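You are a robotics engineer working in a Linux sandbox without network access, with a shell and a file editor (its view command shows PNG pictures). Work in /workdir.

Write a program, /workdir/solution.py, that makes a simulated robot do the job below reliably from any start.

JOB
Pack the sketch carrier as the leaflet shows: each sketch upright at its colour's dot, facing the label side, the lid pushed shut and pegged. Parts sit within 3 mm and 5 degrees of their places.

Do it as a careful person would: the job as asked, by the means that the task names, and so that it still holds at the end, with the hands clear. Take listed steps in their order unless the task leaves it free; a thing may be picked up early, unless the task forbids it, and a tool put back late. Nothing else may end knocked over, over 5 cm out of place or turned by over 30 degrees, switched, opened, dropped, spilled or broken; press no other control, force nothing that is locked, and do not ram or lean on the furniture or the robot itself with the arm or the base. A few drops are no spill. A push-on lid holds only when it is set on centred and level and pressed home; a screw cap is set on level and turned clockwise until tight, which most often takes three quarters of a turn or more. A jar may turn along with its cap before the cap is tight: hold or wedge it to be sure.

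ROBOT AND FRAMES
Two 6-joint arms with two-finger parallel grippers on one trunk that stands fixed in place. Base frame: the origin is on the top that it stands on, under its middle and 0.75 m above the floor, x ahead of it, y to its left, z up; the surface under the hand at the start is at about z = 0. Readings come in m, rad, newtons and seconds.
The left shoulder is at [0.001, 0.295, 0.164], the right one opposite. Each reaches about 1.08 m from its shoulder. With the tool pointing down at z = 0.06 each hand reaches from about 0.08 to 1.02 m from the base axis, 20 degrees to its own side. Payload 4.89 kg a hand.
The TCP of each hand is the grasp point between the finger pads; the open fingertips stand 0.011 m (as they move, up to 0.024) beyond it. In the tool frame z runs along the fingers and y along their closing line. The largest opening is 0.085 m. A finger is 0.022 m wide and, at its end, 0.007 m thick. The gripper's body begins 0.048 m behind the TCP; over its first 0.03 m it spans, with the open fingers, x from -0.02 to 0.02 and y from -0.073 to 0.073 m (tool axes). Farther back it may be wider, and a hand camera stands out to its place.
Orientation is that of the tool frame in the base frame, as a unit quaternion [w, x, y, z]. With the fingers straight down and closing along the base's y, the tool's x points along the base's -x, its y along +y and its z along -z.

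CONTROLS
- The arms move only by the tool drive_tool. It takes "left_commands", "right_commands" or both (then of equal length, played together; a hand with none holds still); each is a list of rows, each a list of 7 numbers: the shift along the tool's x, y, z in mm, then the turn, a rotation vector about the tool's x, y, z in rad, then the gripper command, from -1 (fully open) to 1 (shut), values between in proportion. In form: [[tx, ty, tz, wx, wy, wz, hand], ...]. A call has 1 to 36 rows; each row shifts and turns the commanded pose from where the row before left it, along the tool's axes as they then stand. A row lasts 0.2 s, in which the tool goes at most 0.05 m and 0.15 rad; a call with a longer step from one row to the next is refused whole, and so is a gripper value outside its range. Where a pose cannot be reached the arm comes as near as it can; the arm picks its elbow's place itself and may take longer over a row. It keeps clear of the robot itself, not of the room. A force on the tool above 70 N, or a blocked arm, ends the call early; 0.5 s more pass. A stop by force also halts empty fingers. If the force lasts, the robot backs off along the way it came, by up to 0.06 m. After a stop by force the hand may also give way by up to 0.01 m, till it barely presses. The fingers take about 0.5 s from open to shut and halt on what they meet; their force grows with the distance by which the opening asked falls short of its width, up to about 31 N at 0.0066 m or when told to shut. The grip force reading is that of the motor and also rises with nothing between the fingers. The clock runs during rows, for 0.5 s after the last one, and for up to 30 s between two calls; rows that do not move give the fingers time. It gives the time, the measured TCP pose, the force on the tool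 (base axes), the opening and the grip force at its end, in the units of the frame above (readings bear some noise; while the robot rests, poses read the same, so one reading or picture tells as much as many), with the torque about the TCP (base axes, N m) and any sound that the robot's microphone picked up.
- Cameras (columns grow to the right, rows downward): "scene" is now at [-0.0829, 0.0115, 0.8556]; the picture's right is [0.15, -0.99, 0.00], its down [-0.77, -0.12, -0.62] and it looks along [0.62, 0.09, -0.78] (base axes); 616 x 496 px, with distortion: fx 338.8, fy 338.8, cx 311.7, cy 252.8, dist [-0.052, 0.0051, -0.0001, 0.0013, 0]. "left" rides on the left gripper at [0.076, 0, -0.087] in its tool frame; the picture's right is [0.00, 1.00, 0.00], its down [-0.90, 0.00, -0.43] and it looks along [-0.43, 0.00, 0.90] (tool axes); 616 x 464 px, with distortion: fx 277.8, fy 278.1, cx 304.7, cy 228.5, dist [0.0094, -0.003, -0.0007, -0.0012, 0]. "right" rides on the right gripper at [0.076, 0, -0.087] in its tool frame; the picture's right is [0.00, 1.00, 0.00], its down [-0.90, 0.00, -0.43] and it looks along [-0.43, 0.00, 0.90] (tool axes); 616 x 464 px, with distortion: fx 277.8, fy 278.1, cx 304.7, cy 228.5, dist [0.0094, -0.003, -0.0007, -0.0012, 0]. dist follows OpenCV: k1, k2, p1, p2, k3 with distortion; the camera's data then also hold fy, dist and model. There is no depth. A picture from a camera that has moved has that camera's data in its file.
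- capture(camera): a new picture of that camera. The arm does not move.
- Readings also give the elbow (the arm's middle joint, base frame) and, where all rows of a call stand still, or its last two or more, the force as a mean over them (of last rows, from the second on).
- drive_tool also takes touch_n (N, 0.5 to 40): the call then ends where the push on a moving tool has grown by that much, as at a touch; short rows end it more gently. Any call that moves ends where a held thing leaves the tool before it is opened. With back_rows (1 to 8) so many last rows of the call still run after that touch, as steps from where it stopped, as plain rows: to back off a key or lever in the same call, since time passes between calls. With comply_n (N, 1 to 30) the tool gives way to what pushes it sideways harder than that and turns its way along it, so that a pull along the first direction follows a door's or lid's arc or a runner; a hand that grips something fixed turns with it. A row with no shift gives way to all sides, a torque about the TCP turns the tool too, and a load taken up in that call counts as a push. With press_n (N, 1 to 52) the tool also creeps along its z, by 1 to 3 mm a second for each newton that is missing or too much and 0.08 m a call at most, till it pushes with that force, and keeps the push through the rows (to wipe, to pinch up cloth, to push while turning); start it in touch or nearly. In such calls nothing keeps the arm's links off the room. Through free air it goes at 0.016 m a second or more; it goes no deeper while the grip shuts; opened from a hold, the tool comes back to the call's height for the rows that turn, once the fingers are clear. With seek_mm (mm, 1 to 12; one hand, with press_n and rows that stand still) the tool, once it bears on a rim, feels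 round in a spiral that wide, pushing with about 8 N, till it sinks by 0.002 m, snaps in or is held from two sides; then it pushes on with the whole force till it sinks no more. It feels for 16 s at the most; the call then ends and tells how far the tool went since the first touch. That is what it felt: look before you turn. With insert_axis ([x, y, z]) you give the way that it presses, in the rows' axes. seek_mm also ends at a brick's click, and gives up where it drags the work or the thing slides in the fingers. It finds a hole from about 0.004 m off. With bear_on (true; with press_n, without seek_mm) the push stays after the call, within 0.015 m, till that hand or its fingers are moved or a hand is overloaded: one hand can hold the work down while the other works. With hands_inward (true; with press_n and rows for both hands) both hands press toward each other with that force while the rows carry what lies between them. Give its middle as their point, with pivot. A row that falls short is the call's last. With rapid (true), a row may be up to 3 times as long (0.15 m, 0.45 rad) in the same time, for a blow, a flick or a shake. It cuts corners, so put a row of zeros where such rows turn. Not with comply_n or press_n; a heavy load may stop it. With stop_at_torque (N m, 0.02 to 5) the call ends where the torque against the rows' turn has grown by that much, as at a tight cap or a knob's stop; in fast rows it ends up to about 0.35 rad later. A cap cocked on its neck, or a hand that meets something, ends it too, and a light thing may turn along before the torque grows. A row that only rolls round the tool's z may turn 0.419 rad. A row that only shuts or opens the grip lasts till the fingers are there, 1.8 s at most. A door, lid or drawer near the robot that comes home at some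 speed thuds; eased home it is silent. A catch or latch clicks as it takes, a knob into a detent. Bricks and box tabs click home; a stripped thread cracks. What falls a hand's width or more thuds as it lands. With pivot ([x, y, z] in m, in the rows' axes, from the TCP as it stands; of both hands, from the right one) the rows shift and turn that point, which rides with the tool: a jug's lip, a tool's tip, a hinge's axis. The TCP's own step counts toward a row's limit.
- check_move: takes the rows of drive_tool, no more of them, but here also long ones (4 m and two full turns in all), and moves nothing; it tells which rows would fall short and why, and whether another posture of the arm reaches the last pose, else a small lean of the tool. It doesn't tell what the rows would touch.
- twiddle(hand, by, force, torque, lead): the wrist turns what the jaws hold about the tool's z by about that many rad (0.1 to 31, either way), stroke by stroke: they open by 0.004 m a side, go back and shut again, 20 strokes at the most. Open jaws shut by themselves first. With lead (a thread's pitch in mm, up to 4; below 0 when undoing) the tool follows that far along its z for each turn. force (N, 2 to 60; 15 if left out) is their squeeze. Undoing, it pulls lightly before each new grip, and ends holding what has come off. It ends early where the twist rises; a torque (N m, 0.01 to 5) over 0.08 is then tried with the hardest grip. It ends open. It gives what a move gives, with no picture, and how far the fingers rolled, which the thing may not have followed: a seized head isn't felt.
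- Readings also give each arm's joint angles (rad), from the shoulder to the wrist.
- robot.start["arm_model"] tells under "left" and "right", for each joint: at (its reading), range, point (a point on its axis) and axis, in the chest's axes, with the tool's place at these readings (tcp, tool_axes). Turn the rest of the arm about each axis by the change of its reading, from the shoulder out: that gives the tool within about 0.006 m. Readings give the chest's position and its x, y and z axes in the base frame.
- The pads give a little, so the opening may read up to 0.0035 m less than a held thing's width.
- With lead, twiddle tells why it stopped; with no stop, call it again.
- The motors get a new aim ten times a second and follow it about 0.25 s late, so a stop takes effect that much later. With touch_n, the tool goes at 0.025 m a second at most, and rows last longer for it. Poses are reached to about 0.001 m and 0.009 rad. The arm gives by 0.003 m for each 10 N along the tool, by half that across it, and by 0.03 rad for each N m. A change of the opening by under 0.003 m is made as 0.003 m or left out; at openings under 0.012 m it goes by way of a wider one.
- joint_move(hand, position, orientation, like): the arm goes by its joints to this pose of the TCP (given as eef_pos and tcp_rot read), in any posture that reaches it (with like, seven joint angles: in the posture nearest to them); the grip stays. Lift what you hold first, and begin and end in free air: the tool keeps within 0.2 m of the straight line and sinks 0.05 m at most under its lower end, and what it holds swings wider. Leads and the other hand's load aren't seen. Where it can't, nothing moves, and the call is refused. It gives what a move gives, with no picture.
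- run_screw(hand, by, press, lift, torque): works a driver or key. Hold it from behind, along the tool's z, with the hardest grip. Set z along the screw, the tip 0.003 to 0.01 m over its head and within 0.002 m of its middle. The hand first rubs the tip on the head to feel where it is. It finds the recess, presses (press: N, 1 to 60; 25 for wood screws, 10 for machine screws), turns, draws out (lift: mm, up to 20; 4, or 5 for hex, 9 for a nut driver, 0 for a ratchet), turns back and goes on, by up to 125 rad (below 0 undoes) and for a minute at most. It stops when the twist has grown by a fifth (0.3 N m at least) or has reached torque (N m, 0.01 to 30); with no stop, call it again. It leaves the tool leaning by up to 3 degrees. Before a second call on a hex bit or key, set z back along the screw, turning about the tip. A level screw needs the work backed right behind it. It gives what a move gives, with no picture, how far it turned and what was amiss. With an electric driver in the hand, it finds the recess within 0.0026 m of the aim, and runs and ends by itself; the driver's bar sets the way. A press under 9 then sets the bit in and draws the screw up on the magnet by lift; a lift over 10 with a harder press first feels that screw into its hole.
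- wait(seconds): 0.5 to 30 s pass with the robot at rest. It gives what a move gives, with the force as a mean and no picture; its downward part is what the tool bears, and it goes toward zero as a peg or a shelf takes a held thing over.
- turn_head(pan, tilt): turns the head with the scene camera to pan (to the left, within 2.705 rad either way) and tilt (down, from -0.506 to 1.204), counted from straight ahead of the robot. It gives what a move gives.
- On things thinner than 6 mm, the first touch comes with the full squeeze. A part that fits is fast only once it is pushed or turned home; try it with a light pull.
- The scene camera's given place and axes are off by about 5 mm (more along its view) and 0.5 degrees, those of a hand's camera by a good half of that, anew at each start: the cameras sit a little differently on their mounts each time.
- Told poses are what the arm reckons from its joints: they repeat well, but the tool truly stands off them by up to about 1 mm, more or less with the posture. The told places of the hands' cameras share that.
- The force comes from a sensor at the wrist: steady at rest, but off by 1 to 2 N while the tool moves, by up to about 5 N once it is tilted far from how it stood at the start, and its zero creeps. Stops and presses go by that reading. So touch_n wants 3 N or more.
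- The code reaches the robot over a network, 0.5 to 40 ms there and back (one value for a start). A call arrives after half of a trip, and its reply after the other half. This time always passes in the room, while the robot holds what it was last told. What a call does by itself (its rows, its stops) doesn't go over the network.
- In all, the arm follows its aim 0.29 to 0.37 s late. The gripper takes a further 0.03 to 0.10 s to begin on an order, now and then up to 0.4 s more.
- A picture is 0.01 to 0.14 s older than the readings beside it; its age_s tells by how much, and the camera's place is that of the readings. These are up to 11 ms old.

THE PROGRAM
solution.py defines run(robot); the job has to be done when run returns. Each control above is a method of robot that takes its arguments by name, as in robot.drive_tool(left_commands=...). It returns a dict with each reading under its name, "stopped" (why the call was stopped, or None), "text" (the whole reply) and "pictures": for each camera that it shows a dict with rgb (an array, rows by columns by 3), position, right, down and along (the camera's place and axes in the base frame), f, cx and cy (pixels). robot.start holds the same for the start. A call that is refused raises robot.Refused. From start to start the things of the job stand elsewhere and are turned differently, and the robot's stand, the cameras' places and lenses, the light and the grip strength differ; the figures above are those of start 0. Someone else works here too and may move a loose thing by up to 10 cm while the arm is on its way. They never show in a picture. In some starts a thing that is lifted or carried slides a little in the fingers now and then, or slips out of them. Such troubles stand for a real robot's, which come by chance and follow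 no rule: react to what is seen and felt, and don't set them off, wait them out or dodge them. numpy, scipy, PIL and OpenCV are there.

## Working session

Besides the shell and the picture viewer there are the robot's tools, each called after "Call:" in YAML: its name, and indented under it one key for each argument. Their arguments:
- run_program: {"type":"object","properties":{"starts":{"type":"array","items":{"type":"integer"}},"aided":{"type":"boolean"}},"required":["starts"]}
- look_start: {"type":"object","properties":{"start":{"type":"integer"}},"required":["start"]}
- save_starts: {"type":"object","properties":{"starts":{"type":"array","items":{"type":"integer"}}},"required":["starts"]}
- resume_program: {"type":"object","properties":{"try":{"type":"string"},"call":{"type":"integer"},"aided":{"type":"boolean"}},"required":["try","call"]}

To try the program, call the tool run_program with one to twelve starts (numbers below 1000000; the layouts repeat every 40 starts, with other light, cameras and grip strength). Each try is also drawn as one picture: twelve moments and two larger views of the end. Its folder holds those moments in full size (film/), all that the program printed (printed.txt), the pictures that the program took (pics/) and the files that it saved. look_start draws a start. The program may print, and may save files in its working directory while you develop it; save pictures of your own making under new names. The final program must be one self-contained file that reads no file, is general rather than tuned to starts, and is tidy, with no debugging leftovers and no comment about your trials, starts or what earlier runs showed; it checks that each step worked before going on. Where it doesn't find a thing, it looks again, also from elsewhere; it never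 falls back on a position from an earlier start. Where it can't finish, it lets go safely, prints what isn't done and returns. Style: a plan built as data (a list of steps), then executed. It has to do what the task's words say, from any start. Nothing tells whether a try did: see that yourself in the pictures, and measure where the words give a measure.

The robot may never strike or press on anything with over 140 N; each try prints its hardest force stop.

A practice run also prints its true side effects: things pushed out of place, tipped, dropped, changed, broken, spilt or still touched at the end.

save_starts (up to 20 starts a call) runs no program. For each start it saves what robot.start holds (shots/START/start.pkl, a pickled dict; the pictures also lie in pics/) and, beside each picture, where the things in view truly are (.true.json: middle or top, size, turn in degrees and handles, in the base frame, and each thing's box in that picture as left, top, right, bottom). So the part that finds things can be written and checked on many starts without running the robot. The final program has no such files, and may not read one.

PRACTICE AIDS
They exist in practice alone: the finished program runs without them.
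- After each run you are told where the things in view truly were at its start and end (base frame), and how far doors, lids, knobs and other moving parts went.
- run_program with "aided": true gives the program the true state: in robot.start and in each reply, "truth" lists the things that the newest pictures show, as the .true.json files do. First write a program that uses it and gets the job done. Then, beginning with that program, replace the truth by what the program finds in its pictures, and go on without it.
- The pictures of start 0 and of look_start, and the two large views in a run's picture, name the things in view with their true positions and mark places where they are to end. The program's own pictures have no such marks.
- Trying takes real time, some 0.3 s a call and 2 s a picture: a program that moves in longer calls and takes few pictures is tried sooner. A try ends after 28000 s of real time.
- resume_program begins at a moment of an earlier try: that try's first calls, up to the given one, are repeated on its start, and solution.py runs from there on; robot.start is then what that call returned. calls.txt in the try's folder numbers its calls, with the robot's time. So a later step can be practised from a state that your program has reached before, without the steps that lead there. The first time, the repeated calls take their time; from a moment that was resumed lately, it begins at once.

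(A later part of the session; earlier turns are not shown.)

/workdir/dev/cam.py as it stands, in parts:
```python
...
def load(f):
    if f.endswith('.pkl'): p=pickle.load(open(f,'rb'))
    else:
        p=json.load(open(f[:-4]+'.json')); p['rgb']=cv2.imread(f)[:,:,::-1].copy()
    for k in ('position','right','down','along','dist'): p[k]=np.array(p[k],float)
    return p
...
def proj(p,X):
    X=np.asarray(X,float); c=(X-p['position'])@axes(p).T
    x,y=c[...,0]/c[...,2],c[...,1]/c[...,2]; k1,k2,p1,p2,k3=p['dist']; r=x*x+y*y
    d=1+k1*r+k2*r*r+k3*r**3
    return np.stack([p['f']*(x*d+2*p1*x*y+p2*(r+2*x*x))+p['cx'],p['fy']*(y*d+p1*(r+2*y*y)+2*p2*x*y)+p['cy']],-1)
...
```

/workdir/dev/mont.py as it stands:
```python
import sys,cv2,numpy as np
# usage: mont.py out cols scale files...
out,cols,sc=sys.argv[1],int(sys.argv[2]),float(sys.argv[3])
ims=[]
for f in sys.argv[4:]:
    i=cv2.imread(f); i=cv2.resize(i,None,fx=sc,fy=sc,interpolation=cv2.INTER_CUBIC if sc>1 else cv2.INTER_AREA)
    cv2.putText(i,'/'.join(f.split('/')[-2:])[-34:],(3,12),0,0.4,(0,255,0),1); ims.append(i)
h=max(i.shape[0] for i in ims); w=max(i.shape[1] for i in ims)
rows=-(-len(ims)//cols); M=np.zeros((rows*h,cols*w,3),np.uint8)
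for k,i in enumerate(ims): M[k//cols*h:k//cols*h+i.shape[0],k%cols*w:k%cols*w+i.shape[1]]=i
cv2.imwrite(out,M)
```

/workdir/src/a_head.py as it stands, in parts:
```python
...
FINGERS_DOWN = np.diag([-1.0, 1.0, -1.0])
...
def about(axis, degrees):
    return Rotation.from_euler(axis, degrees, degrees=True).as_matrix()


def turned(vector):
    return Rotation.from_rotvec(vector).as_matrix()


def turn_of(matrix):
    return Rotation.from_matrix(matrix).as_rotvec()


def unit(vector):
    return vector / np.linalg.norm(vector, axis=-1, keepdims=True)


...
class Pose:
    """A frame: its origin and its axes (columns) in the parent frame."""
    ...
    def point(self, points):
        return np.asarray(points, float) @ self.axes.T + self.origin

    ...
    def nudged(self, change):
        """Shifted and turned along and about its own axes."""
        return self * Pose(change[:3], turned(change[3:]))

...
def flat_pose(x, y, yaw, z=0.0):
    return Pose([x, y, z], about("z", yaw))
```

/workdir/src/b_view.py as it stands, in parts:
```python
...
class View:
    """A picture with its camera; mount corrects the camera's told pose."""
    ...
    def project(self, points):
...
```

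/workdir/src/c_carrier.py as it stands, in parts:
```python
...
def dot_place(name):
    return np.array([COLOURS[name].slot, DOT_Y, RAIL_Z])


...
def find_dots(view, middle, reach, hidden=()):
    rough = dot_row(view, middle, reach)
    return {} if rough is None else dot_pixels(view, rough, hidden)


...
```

```bash
cd /workdir; cat > dev/t_cal3.py <<'E'
import sys,pickle,time,glob
exec(''.join(open(f).read() for f in sorted(glob.glob('src/[abc]_*.py'))))
np.set_printoptions(suppress=True,precision=2,linewidth=200)
R=['011_start1','011_start2','011_start3','011_start6','011_start8','011_start10','011_start12','011_start21']
for r in R:
    p=pickle.load(open(f'runs/{r}/over.pkl','rb')); T={t['name']:t for t in p['truth']}
    C=np.array(T['sketch carrier']['centre'])*[1,1,0]; rough=flat_pose(C[0],C[1],0)
    for h in ('left','right'):
        S=[]
        for i in range(7):
            p=pickle.load(open(f'runs/{r}/cal_{h}_{i}.pkl','rb')); v=View(p)
            d=find_dots(v,rough.point([0,DOT_Y,0]),0.09); S.append((v,d,v.focal.copy()))
        line=f'{r} {h[0]} f {p["f"]}'
        for fz,ff in ((0,0),(1,0),(0,1),(1,1)):
            def res(x):
                pose=flat_pose(x[6],x[7],x[8],x[9]*fz); out=[0.15*x[:6]/np.array([.003]*3+[.005]*3),x[9:]*1e-3]
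                for v,d,f in S:
                    v.pose=v.told.nudged(x[:6]); v.focal=f*(1+x[10]*ff)
                    out.append((v.project(pose.point([dot_place(n) for n in d]))-list(d.values())).ravel()*0.3)
                return np.concatenate(out)
            f=least_squares(res,np.r_[np.zeros(6),C[:2],0,0,0],x_scale=np.r_[[.003]*8,.3,.003,.003])
            line+=f' | rms {np.std(f.fun[8:])/0.3:.2f} dz {f.x[9]*1000*fz:.2f} df% {f.x[10]*100*ff:.2f} mz {f.x[2]*1000:.1f}'
        print(line)
E
python3 dev/t_cal3.py
```

```text
011_start1 l f 277.8 | rms 0.17 dz -0.00 df% 0.00 mz 3.0 | rms 0.13 dz -0.52 df% 0.00 mz 3.1 | rms 0.16 dz 0.00 df% -0.33 mz 3.6 | rms 0.13 dz -0.51 df% -0.09 mz 3.3
011_start1 r f 277.8 | rms 0.26 dz 0.00 df% -0.00 mz -3.6 | rms 0.14 dz -1.24 df% 0.00 mz -3.3 | rms 0.26 dz -0.00 df% -0.51 mz -2.7 | rms 0.14 dz -1.25 df% 0.10 mz -3.4
011_start2 l f 277.8 | rms 0.17 dz -0.00 df% -0.00 mz 0.5 | rms 0.17 dz -0.13 df% 0.00 mz 0.5 | rms 0.16 dz -0.00 df% -0.51 mz 1.4 | rms 0.16 dz -0.08 df% -0.47 mz 1.3
011_start2 r f 277.8 | rms 0.28 dz -0.00 df% 0.00 mz 0.5 | rms 0.15 dz -1.34 df% 0.00 mz 0.8 | rms 0.27 dz 0.00 df% -0.80 mz 1.9 | rms 0.14 dz -1.32 df% -0.19 mz 1.2
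011_start3 l f 277.8 | rms 0.15 dz -0.00 df% -0.00 mz -0.9 | rms 0.12 dz -0.53 df% -0.00 mz -0.8 | rms 0.15 dz -0.00 df% -0.41 mz -0.2 | rms 0.12 dz -0.51 df% -0.16 mz -0.5
011_start3 r f 277.8 | rms 0.32 dz 0.00 df% -0.00 mz 1.4 | rms 0.09 dz -1.67 df% -0.00 mz 1.8 | rms 0.31 dz 0.00 df% -0.45 mz 2.2 | rms 0.09 dz -1.71 df% 0.39 mz 1.2
011_start6 l f 277.8 | rms 0.12 dz -0.00 df% 0.00 mz 3.0 | rms 0.12 dz -0.05 df% -0.00 mz 3.0 | rms 0.12 dz -0.00 df% 0.32 mz 2.4 | rms 0.12 dz -0.09 df% 0.37 mz 2.3
011_start6 r f 277.8 | rms 0.38 dz 0.00 df% 0.00 mz 1.5 | rms 0.10 dz -2.02 df% -0.00 mz 2.0 | rms 0.37 dz -0.00 df% -1.02 mz 3.2 | rms 0.10 dz -2.03 df% 0.03 mz 2.0
011_start8 l f 277.8 | rms 0.08 dz -0.00 df% 0.00 mz -1.3 | rms 0.08 dz -0.07 df% -0.00 mz -1.3 | rms 0.08 dz 0.00 df% -0.24 mz -0.9 | rms 0.08 dz -0.05 df% -0.21 mz -0.9
011_start8 r f 277.8 | rms 0.31 dz 0.00 df% -0.00 mz -3.4 | rms 0.07 dz -1.70 df% 0.00 mz -3.0 | rms 0.30 dz -0.00 df% -1.03 mz -1.6 | rms 0.07 dz -1.68 df% -0.17 mz -2.7
011_start10 l f 277.8 | rms 0.18 dz -0.00 df% -0.00 mz 2.0 | rms 0.18 dz 0.19 df% 0.00 mz 2.0 | rms 0.18 dz -0.00 df% -0.12 mz 2.2 | rms 0.17 dz 0.21 df% -0.22 mz 2.4
011_start10 r f 277.8 | rms 0.14 dz -0.00 df% 0.00 mz -1.1 | rms 0.08 dz -0.65 df% 0.00 mz -0.9 | rms 0.13 dz 0.00 df% -0.66 mz 0.1 | rms 0.07 dz -0.61 df% -0.37 mz -0.2
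011_start12 l f 277.8 | rms 0.22 dz -0.00 df% -0.00 mz 0.6 | rms 0.15 dz -0.86 df% 0.00 mz 0.8 | rms 0.22 dz -0.00 df% 0.19 mz 0.3 | rms 0.14 dz -0.93 df% 0.64 mz -0.3
011_start12 r f 277.8 | rms 0.25 dz 0.00 df% 0.00 mz 5.1 | rms 0.10 dz -1.24 df% 0.00 mz 5.4 | rms 0.26 dz 0.00 df% 0.22 mz 4.7 | rms 0.10 dz -1.34 df% 0.90 mz 3.9
011_start21 l f 277.8 | rms 0.12 dz -0.00 df% 0.00 mz 0.9 | rms 0.10 dz -0.38 df% -0.00 mz 1.0 | rms 0.12 dz -0.00 df% -0.39 mz 1.6 | rms 0.10 dz -0.36 df% -0.23 mz 1.4
011_start21 r f 277.8 | rms 0.25 dz 0.00 df% 0.00 mz 0.4 | rms 0.14 dz -1.15 df% 0.00 mz 0.7 | rms 0.24 dz -0.00 df% -0.87 mz 1.9 | rms 0.13 dz -1.12 df% -0.36 mz 1.4
```

```bash
cd /workdir; python3 dev/mont.py dev/m.png 3 1.0 runs/011_start3/{pink,yellow,blue,green,orange,purple}_a.png; ls runs/004_start0 runs/005_start0 runs/006_start0 runs/007_start0 | grep png | tr '\n' ' '
```

```text
film.png label.png leaf.png leafa.png leafb.png mouth.png ov.png ov2.png top0.png top90.png top90b.png c1.png c2.png c3.png d1.png d2.png d3.png d4.png film.png g1.png g2.png grip-5.png grip0.png grip10.png grip5.png grip7.png grip8.png l1.png l2.png l3.png m1.png m2.png m3.png p1.png p2.png s1.png s2.png s3.png s4.png film.png hand1.png hand2.png hand3.png hand4.png blue_a.png blue_b.png blue_c.png blue_d.png blue_e.png blue_s.png film.png green_a.png green_b.png green_c.png green_d.png green_e.png green_s.png hole.png lid_a.png lid_b.png lid_c.png lid_d.png orange_a.png orange_b.png orange_c.png orange_d.png orange_e.png orange_s.png pink_a.png pink_b.png pink_c.png pink_d.png pink_e.png pink_s.png purple_a.png purple_b.png purple_c.png purple_d.png purple_e.png purple_s.png yellow_a.png yellow_b.png yellow_c.png yellow_d.png yellow_e.png yellow_s.png 
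```

View /workdir/dev/m.png

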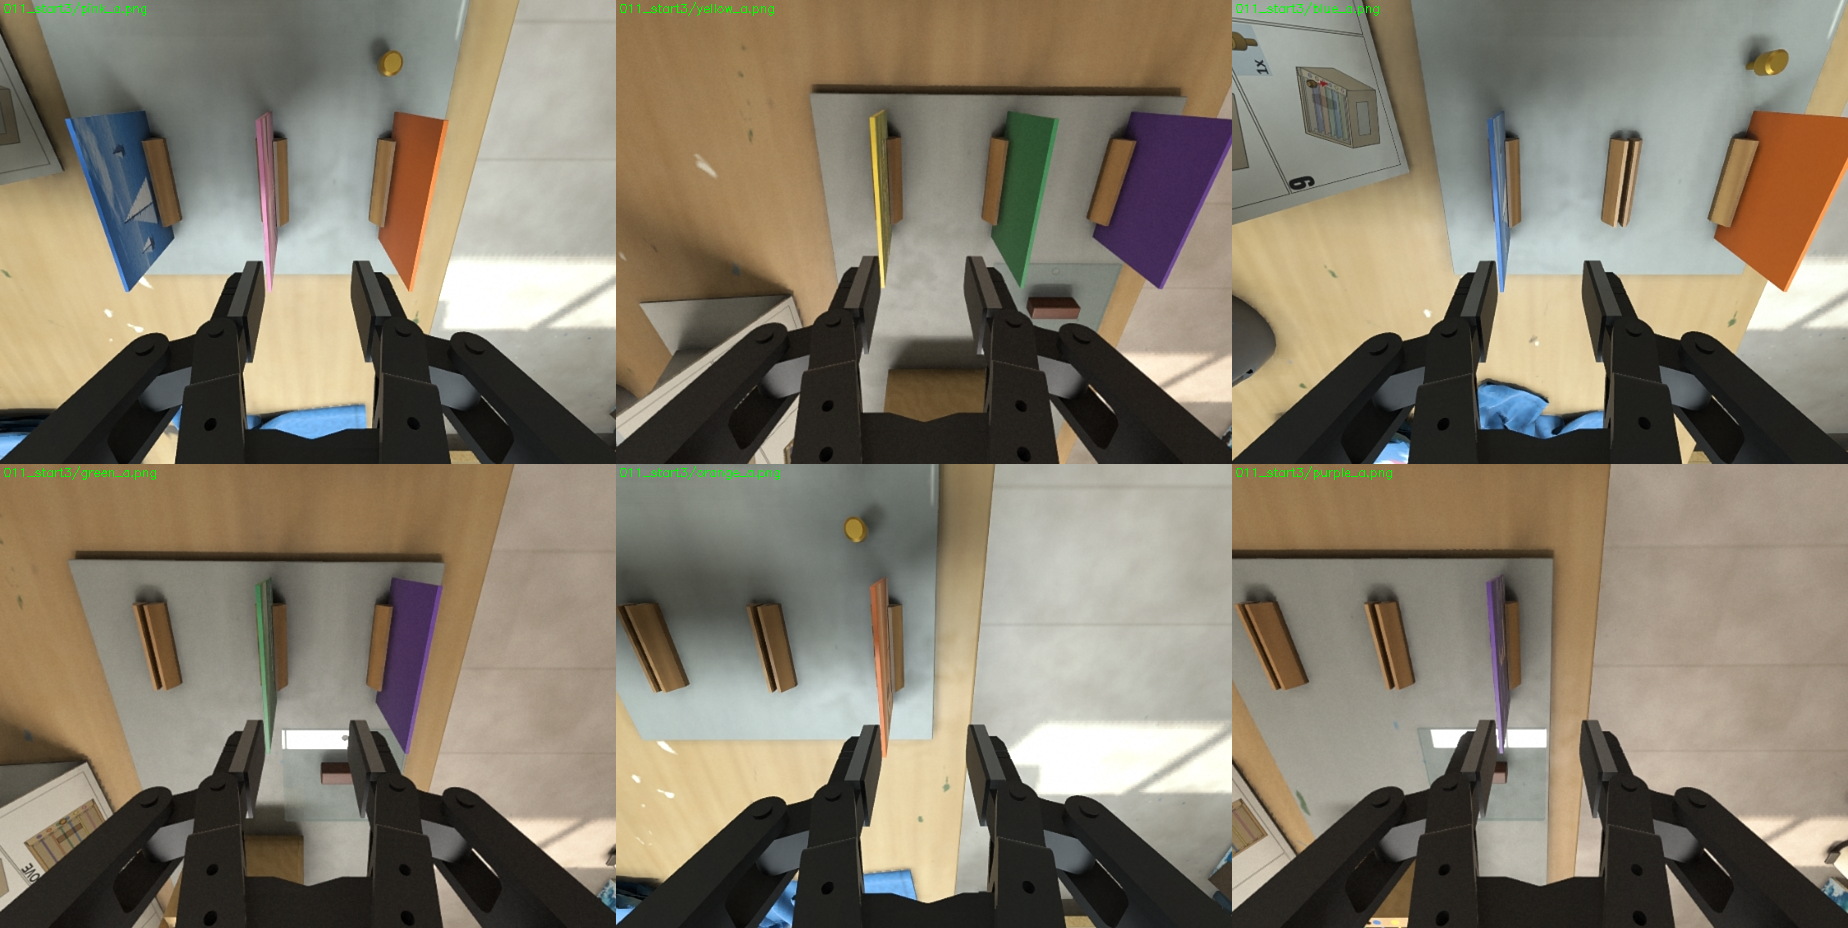

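```bash
cd /workdir; python3 dev/mont.py dev/m.png 3 1.0 runs/005_start0/s{1,2,3,4}.png runs/011_start10/purple_a.png runs/011_start10/green_a.png
```

```text
(no output)
```

View /workdir/dev/m.png

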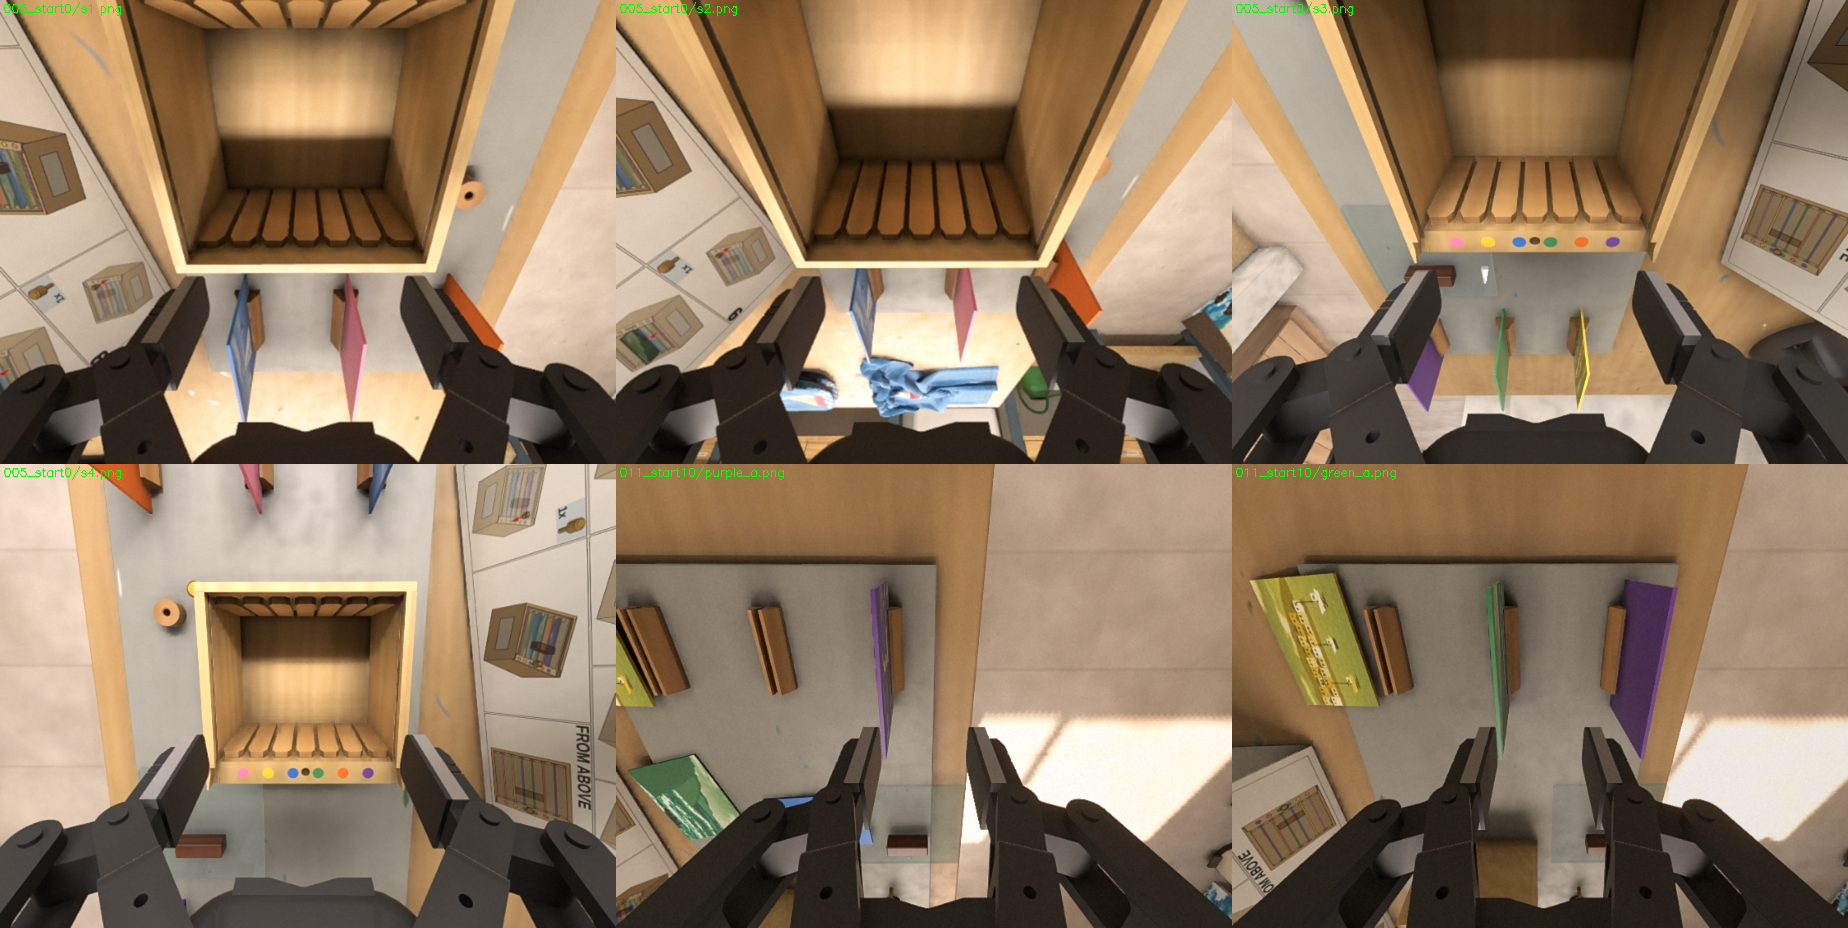

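```bash
cd /workdir; python3 - <<'E'
import sys; sys.path.insert(0,'dev')
from cam import *
ims=[]
for f in ['over_s','cal_left_0','cal_left_6','cal_right_0']:
    p=load(f'runs/011_start3/{f}.pkl'); im=p['rgb'][:,:,::-1].copy()
    c=np.array([0.245,-0.01,0]); a=np.radians(4); ex=np.array([np.cos(a),np.sin(a),0]); ey=np.array([-ex[1],ex[0],0])
    def L(u,v,z): return c+ex*u+ey*v+[0,0,z]
    for top,col in ((0.0965,(0,0,255)),(0.05,(0,255,0)),(0.0,(255,0,0))):
        for A,B in ((L(top,-.21,.265),L(top,.21,.265)),(L(top,-.21,.265),L(.0965,-.21,0)),(L(top,.21,.265),L(.0965,.21,0))):
            pts=proj(p,np.linspace(A,B,30)); pts=pts[np.abs(pts).max(1)<900]
            cv2.polylines(im,[pts.round().astype(np.int32)],False,col,1)
    ims.append(cv2.resize(im[:464],None,fx=1.4,fy=1.4))
cv2.imwrite('dev/m.png',np.vstack([np.hstack(ims[:2]),np.hstack(ims[2:])]))
E
```

```text
(no output)
```

View /workdir/dev/m.png

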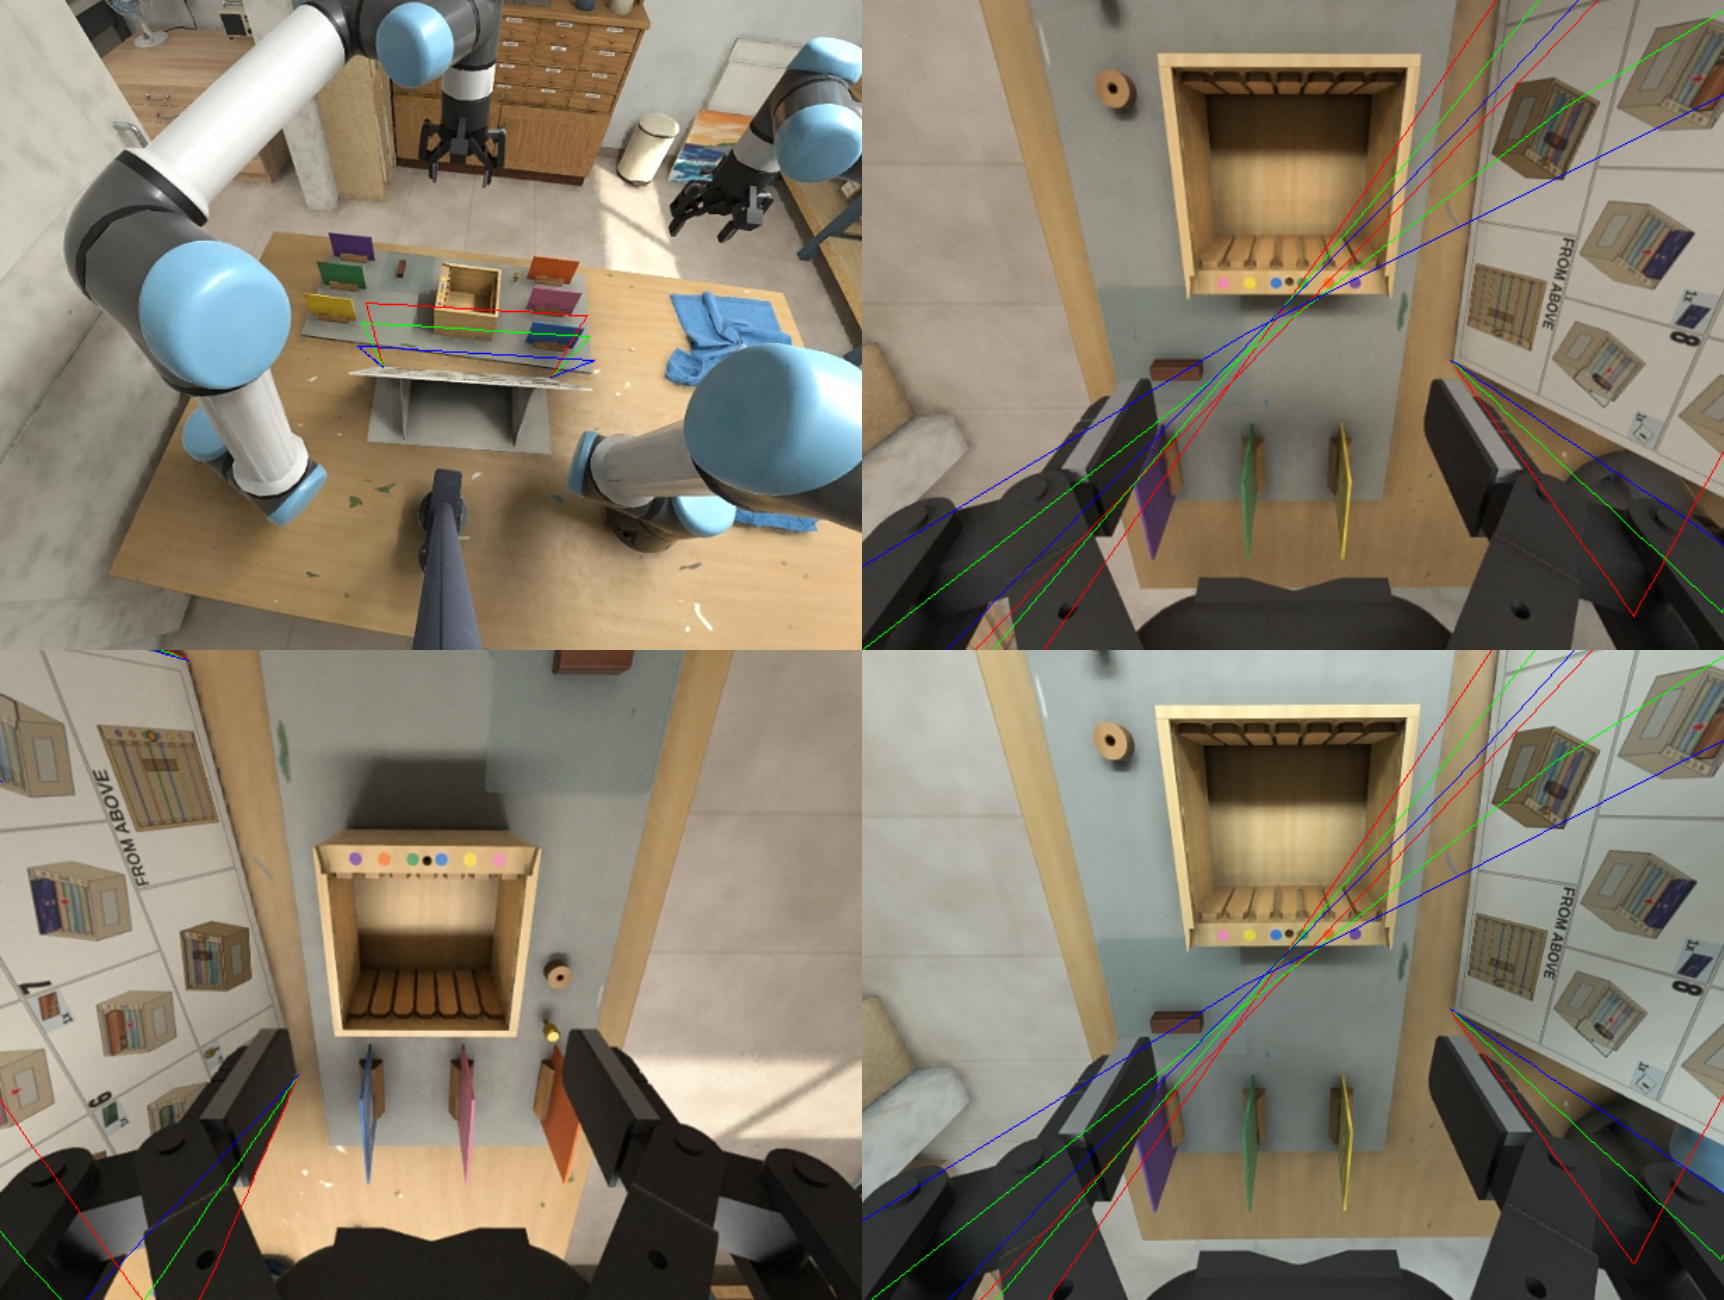

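```bash
cd /workdir; cat > src/g_arm.py <<'E'
# ---------------------------------------------------------------- the arms

class Arm:
    """An arm's kinematics, to tell beforehand whether it can follow a way."""

    def __init__(self, reply, side):
        model = reply["arm_model"][side]
        chest = Pose(reply["chest position"], np.array(reply["chest axes"]).T)
        self.used = np.array([low < high for low, high in model["range"]])
        self.rest = np.array(model["at"])[self.used]
        self.limits = np.array(model["range"])[self.used]
        self.points = chest.point(model["point"])[self.used]
        self.axes = unit(np.array(model["axis"])[self.used] @ chest.axes.T)
        self.tool = chest * Pose(model["tcp"], Rotation.from_matrix(np.array(model["tool_axes"]).T).as_matrix())

    def posture(self, joints):
        """The tool's pose, and a point on and the direction of each joint's axis."""
        carried, points, axes = Pose(np.zeros(3)), [], []
        for point, axis, turn in zip(self.points, self.axes, turned(self.axes * (joints - self.rest)[:, None])):
            points.append(carried.point(point))
            axes.append(carried.axes @ axis)
            carried = carried * Pose(point - turn @ point, turn)
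        return carried * self.tool, np.array(points), np.array(axes)

    def solve(self, pose, joints):
        """The joint angles for a pose near the given ones, or None."""
        for _ in range(10):
            tool, points, axes = self.posture(joints)
            miss = np.r_[pose.origin - tool.origin, turn_of(pose.axes @ tool.axes.T)]
            if np.abs(miss).max() < 0.001:
                within = (joints > self.limits[:, 0] + 0.04) & (joints < self.limits[:, 1] - 0.04)
                return joints if within.all() else None
            slopes = np.c_[np.cross(axes, tool.origin - points), axes].T
            joints = joints + slopes.T @ np.linalg.solve(slopes @ slopes.T + 1e-5 * np.eye(6), miss)
        return None

    def links(self, joints):
        """Points along the upper arm, the forearm and the wrist."""
        _, points, axes = self.posture(joints)
        elbow = points[2] + axes[1] * (axes[1] @ (points[1] - points[2]))
        chain = [points[1], elbow, *points[2:]]
        return np.concatenate([np.linspace(a, b, 12) for a, b in zip(chain, chain[1:])])


E
cat > dev/t_arm.py <<'E'
import sys,pickle,time,glob,json
exec(''.join(open(f).read() for f in ['src/a_head.py','src/g_arm.py']))
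np.set_printoptions(suppress=True,precision=3,linewidth=200)
def truth(s):
    T={}
    for f in glob.glob(f'shots/{s}/pics/*.true.json'):
        d=json.load(open(f)); d=d if isinstance(d,list) else d.get('things',d.get('truth'))
        for t in d: T[t['name']]=t
    return T
def follow(arm,q,P0,P1,yaw0=None):
    w=turn_of(P0.axes.T@P1.axes)
    for t in np.linspace(0,1,9)[1:]:
        q=arm.solve(Pose(P0.origin+(P1.origin-P0.origin)*t,P0.axes@turned(w*t)),q)
        if q is None: return None
    return q
def tool(yaw,tilt=0): return about('z',yaw)@about('y',tilt)@FINGERS_DOWN
if __name__=='__main__':
  for s in range(40):
    if s==18: continue
    st=pickle.load(open(f'shots/{s}/start.pkl','rb')); T=truth(s)
    if 'sketch carrier leaflet' not in T or 'sketch carrier' not in T: print(s,'no',list(T)); continue
    Lf=T['sketch carrier leaflet']; F=flat_pose(*Lf['centre'][:2],Lf['yaw']-90)
    pts=F.point([[0.0965-0.1415*t,v,0.265*t] for t in np.linspace(0,1,8) for v in np.linspace(-.21,.21,30)])
    C=np.array(T['sketch carrier']['centre'])*[1,1,0]; B=C+[0.035,0.044,0]
    line=f'{s:2d} B{B[:2]} L{np.array(Lf["centre"][:2])} {Lf["yaw"]:.0f} '
    for side in ('right','left'):
        arm=Arm(st,side); q0=np.array(st[side+'_joint angles'])[arm.used]; P0=arm.posture(q0)[0]
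        if side=='right':
            tg={'slot':Pose(C+[.05,-.0065,.112],tool(-90)),'org':Pose(B+[.121,-.27,.106],tool(-90)),'back':Pose(C+[0,-.0935,.085],tool(-90,45)),'hole':Pose(C+[0,.0655,.138],tool(-90))}
            if 'locking peg' in T: tg['peg']=Pose(np.array(T['locking peg']['centre'])+[0,0,.025],tool(-90))
        else:
            tg={'slot':Pose(C+[.03,-.0065,.112],tool(-90)),'hole':Pose(C+[0,.0655,.138],tool(-90))}
            if 'sliding lid' in T: tg['lid']=Pose(np.array(T['sliding lid']['centre'])+[0,0,.02],tool(0))
            if 'locking peg' in T: tg['peg']=Pose(np.array(T['locking peg']['centre'])+[0,0,.025],tool(-90))
        line+='| '
        for k,P in tg.items():
            q=follow(arm,q0,P0,P)
            if q is None: line+=f'{k} -- '; continue
            d=np.linalg.norm(arm.links(q)[:,None]-pts,axis=2).min()
            line+=f'{k} {d*1000:3.0f} '
    print(line)
E
python3 dev/t_arm.py
```

```text
 0 B[0.55 0.05] L[ 0.232 -0.02 ] 101 | slot 170 org 127 back 143 hole 189 peg 135 | slot 135 hole 152 lid 106 peg  83 
 1 B[0.6 0.1] L[0.319 0.184] 91 | slot 263 org 276 back 242 hole 238 peg 259 | slot 199 hole 215 lid 146 peg 143 
 2 B[0.5  0.05] L[0.189 0.066] 84 | slot 159 org 145 back 150 hole 171 peg 140 | slot 135 hole 148 lid  79 peg  81 
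 3 B[0.55 0.05] L[ 0.245 -0.01 ] 94 | slot 160 org 120 back 136 hole 179 peg 114 | slot 152 hole 171 lid 111 peg  70 
4 no ['pink sea sketch', 'yellow sea sketch', 'blue sea sketch', 'green sea sketch', 'orange sea sketch', 'purple sea sketch', 'sliding lid', 'locking peg', 'sketch carrier', 'sketch carrier work board']
 5 B[0.55 0.05] L[ 0.225 -0.001] 96 | slot 151 org 114 back 129 hole 170 peg 117 | slot 129 hole 146 lid  90 peg  66 
 6 B[0.55 0.05] L[0.216 0.048] 85 | slot 144 org 130 back 139 hole 157 peg 119 | slot 142 hole 156 lid  74 peg  98 
7 no ['pink sea sketch', 'yellow sea sketch', 'blue sea sketch', 'green sea sketch', 'orange sea sketch', 'purple sea sketch', 'sliding lid', 'locking peg', 'sketch carrier', 'sketch carrier work board']
 8 B[ 0.5  -0.05] L[ 0.186 -0.064] 88 | slot  95 org  34 back  40 hole 119 peg  33 | slot 158 hole 186 lid 138 peg  56 
 9 B[0.6 0. ] L[0.303 0.004] 92 | slot 189 org 147 back 170 hole 211 peg 148 | slot 174 hole 201 lid 130 peg  89 
10 B[0.6  0.05] L[0.289 0.025] 92 | slot 177 org 148 back 172 hole 196 peg 122 | slot 166 hole 186 lid  93 peg  97 
11 B[ 0.55 -0.05] L[ 0.214 -0.071] 81 | slot  83 org  27 back  35 hole 106 peg  20 | slot 172 hole 206 lid 151 peg  24 
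12 B[0.55 0.05] L[0.226 0.073] 82 | slot 165 org 156 back 165 hole 176 peg 135 | slot 156 hole 172 lid 111 peg  69 
13 B[0.6 0.1] L[ 0.307 -0.025] 90 | slot 173 org 135 back 161 hole 192 peg 130 | slot 202 hole 223 lid 153 peg 111 
14 B[0.55 0.05] L[0.224 0.086] 96 | slot 193 org 176 back 188 hole 206 peg 147 | slot 113 hole 125 lid  73 peg  34 
15 B[0.55 0.05] L[0.224 0.03 ] 81 | slot 132 org 116 back 125 hole 145 peg  93 | slot 163 hole 180 lid 109 peg  43 
16 no ['pink sea sketch', 'yellow sea sketch', 'blue sea sketch', 'green sea sketch', 'orange sea sketch', 'purple sea sketch', 'sliding lid', 'locking peg', 'sketch carrier', 'sketch carrier work board']
17 B[0.55 0.05] L[0.243 0.146] 95 | slot 243 org 235 back 246 hole 251 peg 200 | slot 140 hole 151 lid  83 peg  50 
19 B[0.55 0.05] L[ 0.247 -0.001] 85 | slot 139 org 105 back 120 hole 156 peg  97 | slot 176 hole 195 lid 126 peg 117 
20 B[ 0.6  -0.05] L[ 0.287 -0.142] 89 | slot 160 org 102 back 120 hole 185 peg  74 | slot 214 hole 259 lid 211 peg -- 
21 B[0.5 0. ] L[0.195 0.099] 91 | slot 200 org 180 back 184 hole 215 peg 184 | slot 118 hole 132 lid  68 peg  82 
22 B[0.55 0.05] L[0.227 0.099] 89 | slot 192 org 181 back 192 hole 203 peg 158 | slot 138 hole 151 lid  75 peg  22 
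23 B[ 0.6  -0.05] L[ 0.274 -0.048] 85 | slot 135 org  82 back 101 hole 159 peg  74 | slot 171 hole 208 lid 144 peg  49 
24 B[0.6 0.1] L[0.274 0.   ] 82 | slot 127 org 104 back 124 hole 141 peg 107 | slot 191 hole 210 lid 122 peg 126 
25 B[0.55 0.05] L[0.218 0.014] 80 | slot 117 org 101 back 107 hole 130 peg  97 | slot 163 hole 181 lid 112 peg  97 
26 B[0.55 0.  ] L[0.243 0.094] 92 | slot 208 org 187 back 198 hole 224 peg 173 | slot 142 hole 158 lid  93 peg  57 
27 B[0.55 0.1 ] L[0.235 0.152] 93 | slot 231 org 231 back 244 hole 235 peg 185 | slot 135 hole 145 lid  74 peg  63 
28 B[0.6  0.05] L[0.291 0.034] 91 | slot 179 org 152 back 176 hole 197 peg 160 | slot 170 hole 190 lid 118 peg 111 
29 B[0.6 0. ] L[ 0.315 -0.021] 89 | slot 186 org 138 back 162 hole 209 peg 142 | slot 197 hole 228 lid 154 peg  70 
30 B[0.55 0.1 ] L[ 0.239 -0.007] 84 | slot 123 org  95 back 110 hole 138 peg  97 | slot 177 hole 192 lid 125 peg 117 
31 B[0.55 0.  ] L[ 0.215 -0.021] 103 | slot 163 org 114 back 130 hole 185 peg  95 | slot 118 hole 138 lid 107 peg  35 
32 B[ 0.6  -0.05] L[ 0.292 -0.079] 88 | slot 160 org 102 back 120 hole 186 peg 124 | slot 186 hole 227 lid 168 peg 104 
33 B[0.65 0.  ] L[0.348 0.009] 98 | slot 215 org 177 back 191 hole 208 peg 197 | slot 167 hole 198 lid 124 peg  93 
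34 B[ 0.6  -0.05] L[ 0.294 -0.117] 97 | slot 183 org 126 back 147 hole 208 peg 124 | slot 193 hole 234 lid 189 peg  50 
35 B[ 0.55 -0.05] L[ 0.232 -0.026] 97 | slot 157 org 103 back 116 hole 181 peg 128 | slot 130 hole 158 lid 103 peg  65 
36 B[0.6  0.05] L[0.297 0.005] 84 | slot 158 org 126 back 148 hole 175 | slot 199 hole 223 lid 147 
37 B[0.55 0.  ] L[ 0.225 -0.021] 99 | slot 159 org 110 back 126 hole 181 peg  96 | slot 127 hole 150 lid 102 peg  27 
38 B[0.5  0.05] L[0.172 0.031] 92 | slot 134 org 110 back 116 hole 150 peg 110 | slot  99 hole 112 lid  58 peg  61 
39 B[0.5  0.05] L[ 0.185 -0.007] 91 | slot 120 org  85 back  92 hole 139 peg  65 | slot 129 hole 145 lid 100 peg  56 
```

```bash
cd /workdir; python3 - <<'E'
import pickle,glob,os
for r in ('011_start8','011_start21','011_start10','011_start2','011_start6'):
    last=None; print(r)
    order=['over']+[f'cal_{h}_{i}' for h in ('left','right') for i in range(7)]+[f'{c}_{k}' for c in 'pink yellow blue green orange purple'.split() for k in 'ace']+['lid_0','lid_a','lid_b','lid_c','back_a','back_b','lid_d','lid_e']+['peg_'+k for k in '0abcde']
    for n in order:
        f=f'runs/{r}/{n}.pkl'
        if not os.path.exists(f): continue
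        p=pickle.load(open(f,'rb'))
        for t in p['truth']:
            if 'leaflet' in t['name'] and (t['centre'],t['yaw'],t['tilt'])!=last:
                last=(t['centre'],t['yaw'],t['tilt']); print('  ',n,last)
E
grep -n -A3 "^orange" runs/011_start8/printed.txt | cut -c1-200; tail -c 600 runs/011_start8/calls.txt; python3 - <<'E'
import pickle
p=pickle.load(open('/workdir/shots/33/start.pkl','rb')); print(p['arm_model']['left']['point'],p['arm_model']['right']['point'],p['chest position'])
E
```

```text
011_start8
   cal_left_0 ([0.199, -0.069, 0.133], 91.0, 0)
   pink_a ([0.208, -0.073, 0.133], 94.0, 0)
011_start21
   cal_left_0 ([0.195, 0.099, 0.133], 91.0, 0)
   cal_right_0 ([0.196, 0.099, 0.133], 91.0, 0)
   purple_c ([0.198, 0.099, 0.133], 90.0, 0)
011_start10
   over ([0.289, 0.025, 0.133], 92.0, 0)
011_start2
   cal_left_0 ([0.189, 0.066, 0.133], 84.0, 0)
011_start6
   over ([0.216, 0.048, 0.133], 85.0, 0)
91:orange r [ 651.5 -320.   190. ] e [ 0.2 -0.1 -0.7] r [ 0.  -0.2 -0. ] F [-0.1, -0.3, 0.3] [0.03, -0.02, 0.03] gap 0.0401 0.1  t 153.7 
92-   TRUTH [('orange sea sketch', [0.621, -0.32, 0.056], 90.0, 2)]
93- r [ 621.5 -320.   150. ] e [0.9 0.  0.6] r [ 0.  -0.2 -0. ] F [0.1, 0.4, -0.1] [-0.05, -0.01, 0.0] gap 0.0401 0.1  t 154.8 
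94- r [ 621.5 -320.   109. ] e [0.3 0.2 0. ] r [ 0.  -0.2 -0. ] F [0.2, -0.2, -0.1] [0.04, 0.04, -0.01] gap 0.0401 0.0  t 156.1 
ol
157 236.3 s drive_tool
158 238.0 s drive_tool
159 238.0 s capture
160 239.5 s drive_tool
161 240.8 s drive_tool
162 242.3 s drive_tool
163 242.3 s capture
164 245.6 s drive_tool
165 247.9 s drive_tool
166 247.9 s capture
167 250.8 s drive_tool
168 250.8 s capture
169 251.9 s drive_tool
170 251.9 s capture
171 253.4 s drive_tool
172 255.5 s drive_tool
173 256.4 s drive_tool
174 257.2 s drive_tool
175 257.2 s capture
176 265.1 s drive_tool
177 273.2 s drive_tool
178 276.0 s drive_tool
179 276.0 s capture
180 278.1 s drive_tool
181 279.4 s drive_tool
182 279.4 s capture
183 284.3 s drive_tool
[[0.06, 0.42, 0.0], [-0.0095, 0.3008, 0.0], [-0.0095, 0.3008, 0.0], [0.0229, 0.4335, 0.4233], [0.3587, 0.2378, 0.4744], [0.2947, 0.1281, 0.4744], [0.381, 0.0779, 0.3743]] [[0.06, -0.42, 0.0], [0.0731, -0.2826, 0.0], [0.0731, -0.2826, 0.0], [-0.0408, -0.4033, 0.4126], [0.3464, -0.4403, 0.4616], [0.3585, -0.3139, 0.4616], [0.4582, -0.3234, 0.3618]] [0.0001, -0.0, 0.164]
```

```bash
cd /workdir; cat > dev/t_arm2.py <<'E'
exec(open('dev/t_arm.py').read().split("if __name__")[0])
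for s in range(40):
    if s==18: continue
    st=pickle.load(open(f'shots/{s}/start.pkl','rb')); T=truth(s)
    if 'sketch carrier leaflet' not in T or 'sketch carrier' not in T: continue
    Lf=T['sketch carrier leaflet']; F=flat_pose(*Lf['centre'][:2],Lf['yaw']-90)
    pts=F.point([[0.0965-0.1415*t,v,0.265*t] for t in np.linspace(0,1,8) for v in np.linspace(-.21,.21,30)])
    C=np.array(T['sketch carrier']['centre'])*[1,1,0]; B=C+[0.035,0.044,0]
    line=f'{s:2d} B{B[:2]} '; low=1
    for side in ('right','left'):
        arm=Arm(st,side); q0=np.array(st[side+'_joint angles'])[arm.used]; P0=arm.posture(q0)[0]; sg=1 if side=='left' else -1; y=.305 if sg>0 else -.27
        tg={'start':P0,'near':Pose(B+[-.099,y,.106],tool(-90)),'mid':Pose(B+[.011,y,.106],tool(-90)),'far':Pose(B+[.121,y,.106],tool(-90)),'far+look':Pose(B+[.2,y,.19],tool(-90)),'far-look':Pose(B+[.04,y,.19],tool(-90)),'far15':Pose(B+[.121,y,.106],tool(-90,-15*sg)),'far30':Pose(B+[.121,y,.106],tool(-90,-30*sg)),'park':Pose([.42,.36*sg,.33],tool(-90))}
        line+='| '
        for k,P in tg.items():
            q=follow(arm,q0,P0,P)
            if q is None: line+=f'{k} -- '; continue
            Lk=arm.links(q); Lk=np.r_[np.linspace(Lk[0],Lk[11],60),Lk[12:]]
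            d=np.linalg.norm(Lk[:,None]-pts,axis=2).min(); low=min(low,d)
            line+=f'{k} {d*1000:3.0f} '
    if low<0.085: print(line)
E
python3 dev/t_arm2.py
```

```text
 2 B[0.5  0.05] | start 152 near 176 mid 158 far 145 far+look 141 far-look 160 far15 146 far30 149 park 155 | start 160 near  98 mid  79 far  56 far+look  48 far-look  85 far15  45 far30  35 park 108 
 6 B[0.55 0.05] | start 167 near 170 mid 148 far 130 far+look 124 far-look 150 far15 131 far30 133 park 155 | start 155 near 115 mid  95 far  71 far+look  61 far-look 100 far15  64 far30  59 park 131 
 8 B[ 0.5  -0.05] | start 118 near  79 mid  56 far  34 far+look  26 far-look  62 far15  25 far30  25 park  78 | start 199 near 177 mid 159 far 144 far+look 140 far-look 162 far15 144 far30 146 park 160 
11 B[ 0.55 -0.05] | start 124 near  72 mid  49 far  27 far+look  18 far-look  54 far15  23 far30  26 park  81 | start 246 near 208 mid 186 far 164 far+look 155 far-look 189 far15 164 far30 164 park 197 
12 B[0.55 0.05] | start 168 near 192 mid 172 far 156 far+look 151 far-look 174 far15 159 far30 161 park 178 | start 173 near 132 mid 111 far  85 far+look  73 far-look 117 far15  74 far30  63 park 148 
14 B[0.55 0.05] | start 196 near 204 mid 199 far 175 far+look 166 far-look 203 far15 176 far30 176 park 208 | start 104 near  81 mid  60 far  36 far+look  26 far-look  66 far15  25 far30  17 park 100 
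17 B[0.55 0.05] | start 257 near 232 mid 256 far 234 far+look 225 far-look 259 far15 236 far30 238 park 264 | start 151 near 109 mid  87 far  62 far+look  50 far-look  93 far15  50 far30  35 park 126 
20 B[ 0.6  -0.05] | start 150 near 163 mid 135 far 100 far+look  81 far-look 140 far15  91 far30  78 park 177 | start 300 near 262 mid 260 far 237 far+look 227 far-look 263 far15 241 far30 244 park 280 
21 B[0.5 0. ] | start 184 near 206 mid 191 far 179 far+look 176 far-look 193 far15 180 far30 182 park 193 | start 140 near  97 mid  72 far  47 far+look  37 far-look  78 far15  34 far30  19 park  90 
22 B[0.55 0.05] | start 194 near 222 mid 200 far 181 far+look 175 far-look 203 far15 183 far30 185 park 207 | start 151 near 109 mid  87 far  62 far+look  51 far-look  93 far15  50 far30  37 park 126 
23 B[ 0.6  -0.05] | start 119 near 138 mid 112 far  82 far+look  66 far-look 117 far15  77 far30  73 park 152 | start 237 near 200 mid 191 far 160 far+look 144 far-look 195 far15 161 far30 161 park 218 
24 B[0.6 0.1] | start 183 near 173 mid 139 far 103 far+look  84 far-look 142 far15 104 far30 103 park 161 | start 216 near 175 mid 158 far 135 far+look 123 far-look 162 far15 134 far30 133 park 206 
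26 B[0.55 0.  ] | start 224 near 225 mid 206 far 187 far+look 180 far-look 209 far15 188 far30 189 park 218 | start 184 near 130 mid 104 far  75 far+look  62 far-look 110 far15  64 far30  51 park 131 
27 B[0.55 0.1 ] | start 256 near 222 mid 256 far 231 far+look 222 far-look 259 far15 235 far30 237 park 262 | start 148 near  90 mid  73 far  50 far+look  41 far-look  79 far15  38 far30  24 park 124 
30 B[0.55 0.1 ] | start 117 near 160 mid 127 far  95 far+look  80 far-look 131 far15  93 far30  89 park 133 | start 196 near 147 mid 135 far 120 far+look 114 far-look 139 far15 119 far30 120 park 172 
32 B[ 0.6  -0.05] | start 174 near 163 mid 135 far 100 far+look  81 far-look 140 far15  91 far30  81 park 177 | start 265 near 213 mid 217 far 188 far+look 174 far-look 221 far15 190 far30 191 park 242 
38 B[0.5  0.05] | start 132 near 151 mid 128 far 109 far+look 103 far-look 131 far15 108 far30 109 park 126 | start 125 near  67 mid  56 far  49 far+look  48 far-look  58 far15  54 far30  58 park  75 
39 B[0.5  0.05] | start  92 near 136 mid 108 far  83 far+look  74 far-look 112 far15  79 far30  76 park 106 | start 130 near 105 mid  96 far  89 far+look  88 far-look  98 far15  92 far30  98 park 111 
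```

```bash
cd /workdir; sed -i "s/tool(-90,-15\*sg)/tool(-90,15*sg)/; s/tool(-90,-30\*sg)/tool(-90,30*sg)/; s/low<0.085/low<0.052/" dev/t_arm2.py; sed -i "s/'park':Pose(\[.42,.36\*sg,.33\],tool(-90))/'far45':Pose(B+[.121,y,.106],tool(-90,45*sg)),'park':Pose([.36,.36*sg,.33],tool(-90)),'park2':Pose([.42,.25*sg,.36],tool(-90))/" dev/t_arm2.py; python3 dev/t_arm2.py
```

```text
 2 B[0.5  0.05] | start 152 near 176 mid 158 far 145 far+look 141 far-look 160 far15 142 far30 138 far45 129 park 156 park2 178 | start 160 near  98 mid  79 far  56 far+look  48 far-look  85 far15  66 far30  71 far45  71 park 111 park2 143 
 8 B[ 0.5  -0.05] | start 118 near  79 mid  56 far  34 far+look  26 far-look  62 far15  42 far30  47 far45  47 park  83 park2 112 | start 199 near 177 mid 159 far 144 far+look 140 far-look 162 far15 143 far30 140 far45 132 park 162 park2 186 
11 B[ 0.55 -0.05] | start 124 near  72 mid  49 far  27 far+look  18 far-look  54 far15  32 far30  36 far45  35 park  85 park2 115 | start 246 near 208 mid 186 far 164 far+look 155 far-look 189 far15 161 far30 155 far45 143 park 199 park2 227 
14 B[0.55 0.05] | start 196 near 204 mid 199 far 175 far+look 166 far-look 203 far15 171 far30 163 far45 149 park 209 park2 236 | start 104 near  81 mid  60 far  36 far+look  26 far-look  66 far15  45 far30  50 far45  50 park 103 park2 134 
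17 B[0.55 0.05] | start 257 near 232 mid 256 far 234 far+look 225 far-look 259 far15 229 far30 219 far45 203 park 265 park2 289 | start 151 near 109 mid  87 far  62 far+look  50 far-look  93 far15  71 far30  75 far45  74 park 127 park2 161 
21 B[0.5 0. ] | start 184 near 206 mid 191 far 179 far+look 176 far-look 193 far15 178 far30 174 far45 166 park 194 park2 216 | start 140 near  97 mid  72 far  47 far+look  37 far-look  78 far15  56 far30  61 far45  61 park  94 park2 124 
22 B[0.55 0.05] | start 194 near 222 mid 200 far 181 far+look 175 far-look 203 far15 177 far30 169 far45 156 park 209 park2 233 | start 151 near 109 mid  87 far  62 far+look  51 far-look  93 far15  70 far30  74 far45  72 park 127 park2 161 
27 B[0.55 0.1 ] | start 256 near 222 mid 256 far 231 far+look 222 far-look 259 far15 224 far30 211 far45 192 park 262 park2 285 | start 148 near  90 mid  73 far  50 far+look  41 far-look  79 far15  60 far30  65 far45  65 park 125 park2 159 
38 B[0.5  0.05] | start 132 near 151 mid 128 far 109 far+look 103 far-look 131 far15 108 far30 104 far45  96 park 128 park2 153 | start 125 near  67 mid  56 far  49 far+look  48 far-look  58 far15  48 far30  48 far45  46 park  80 park2 108 
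```

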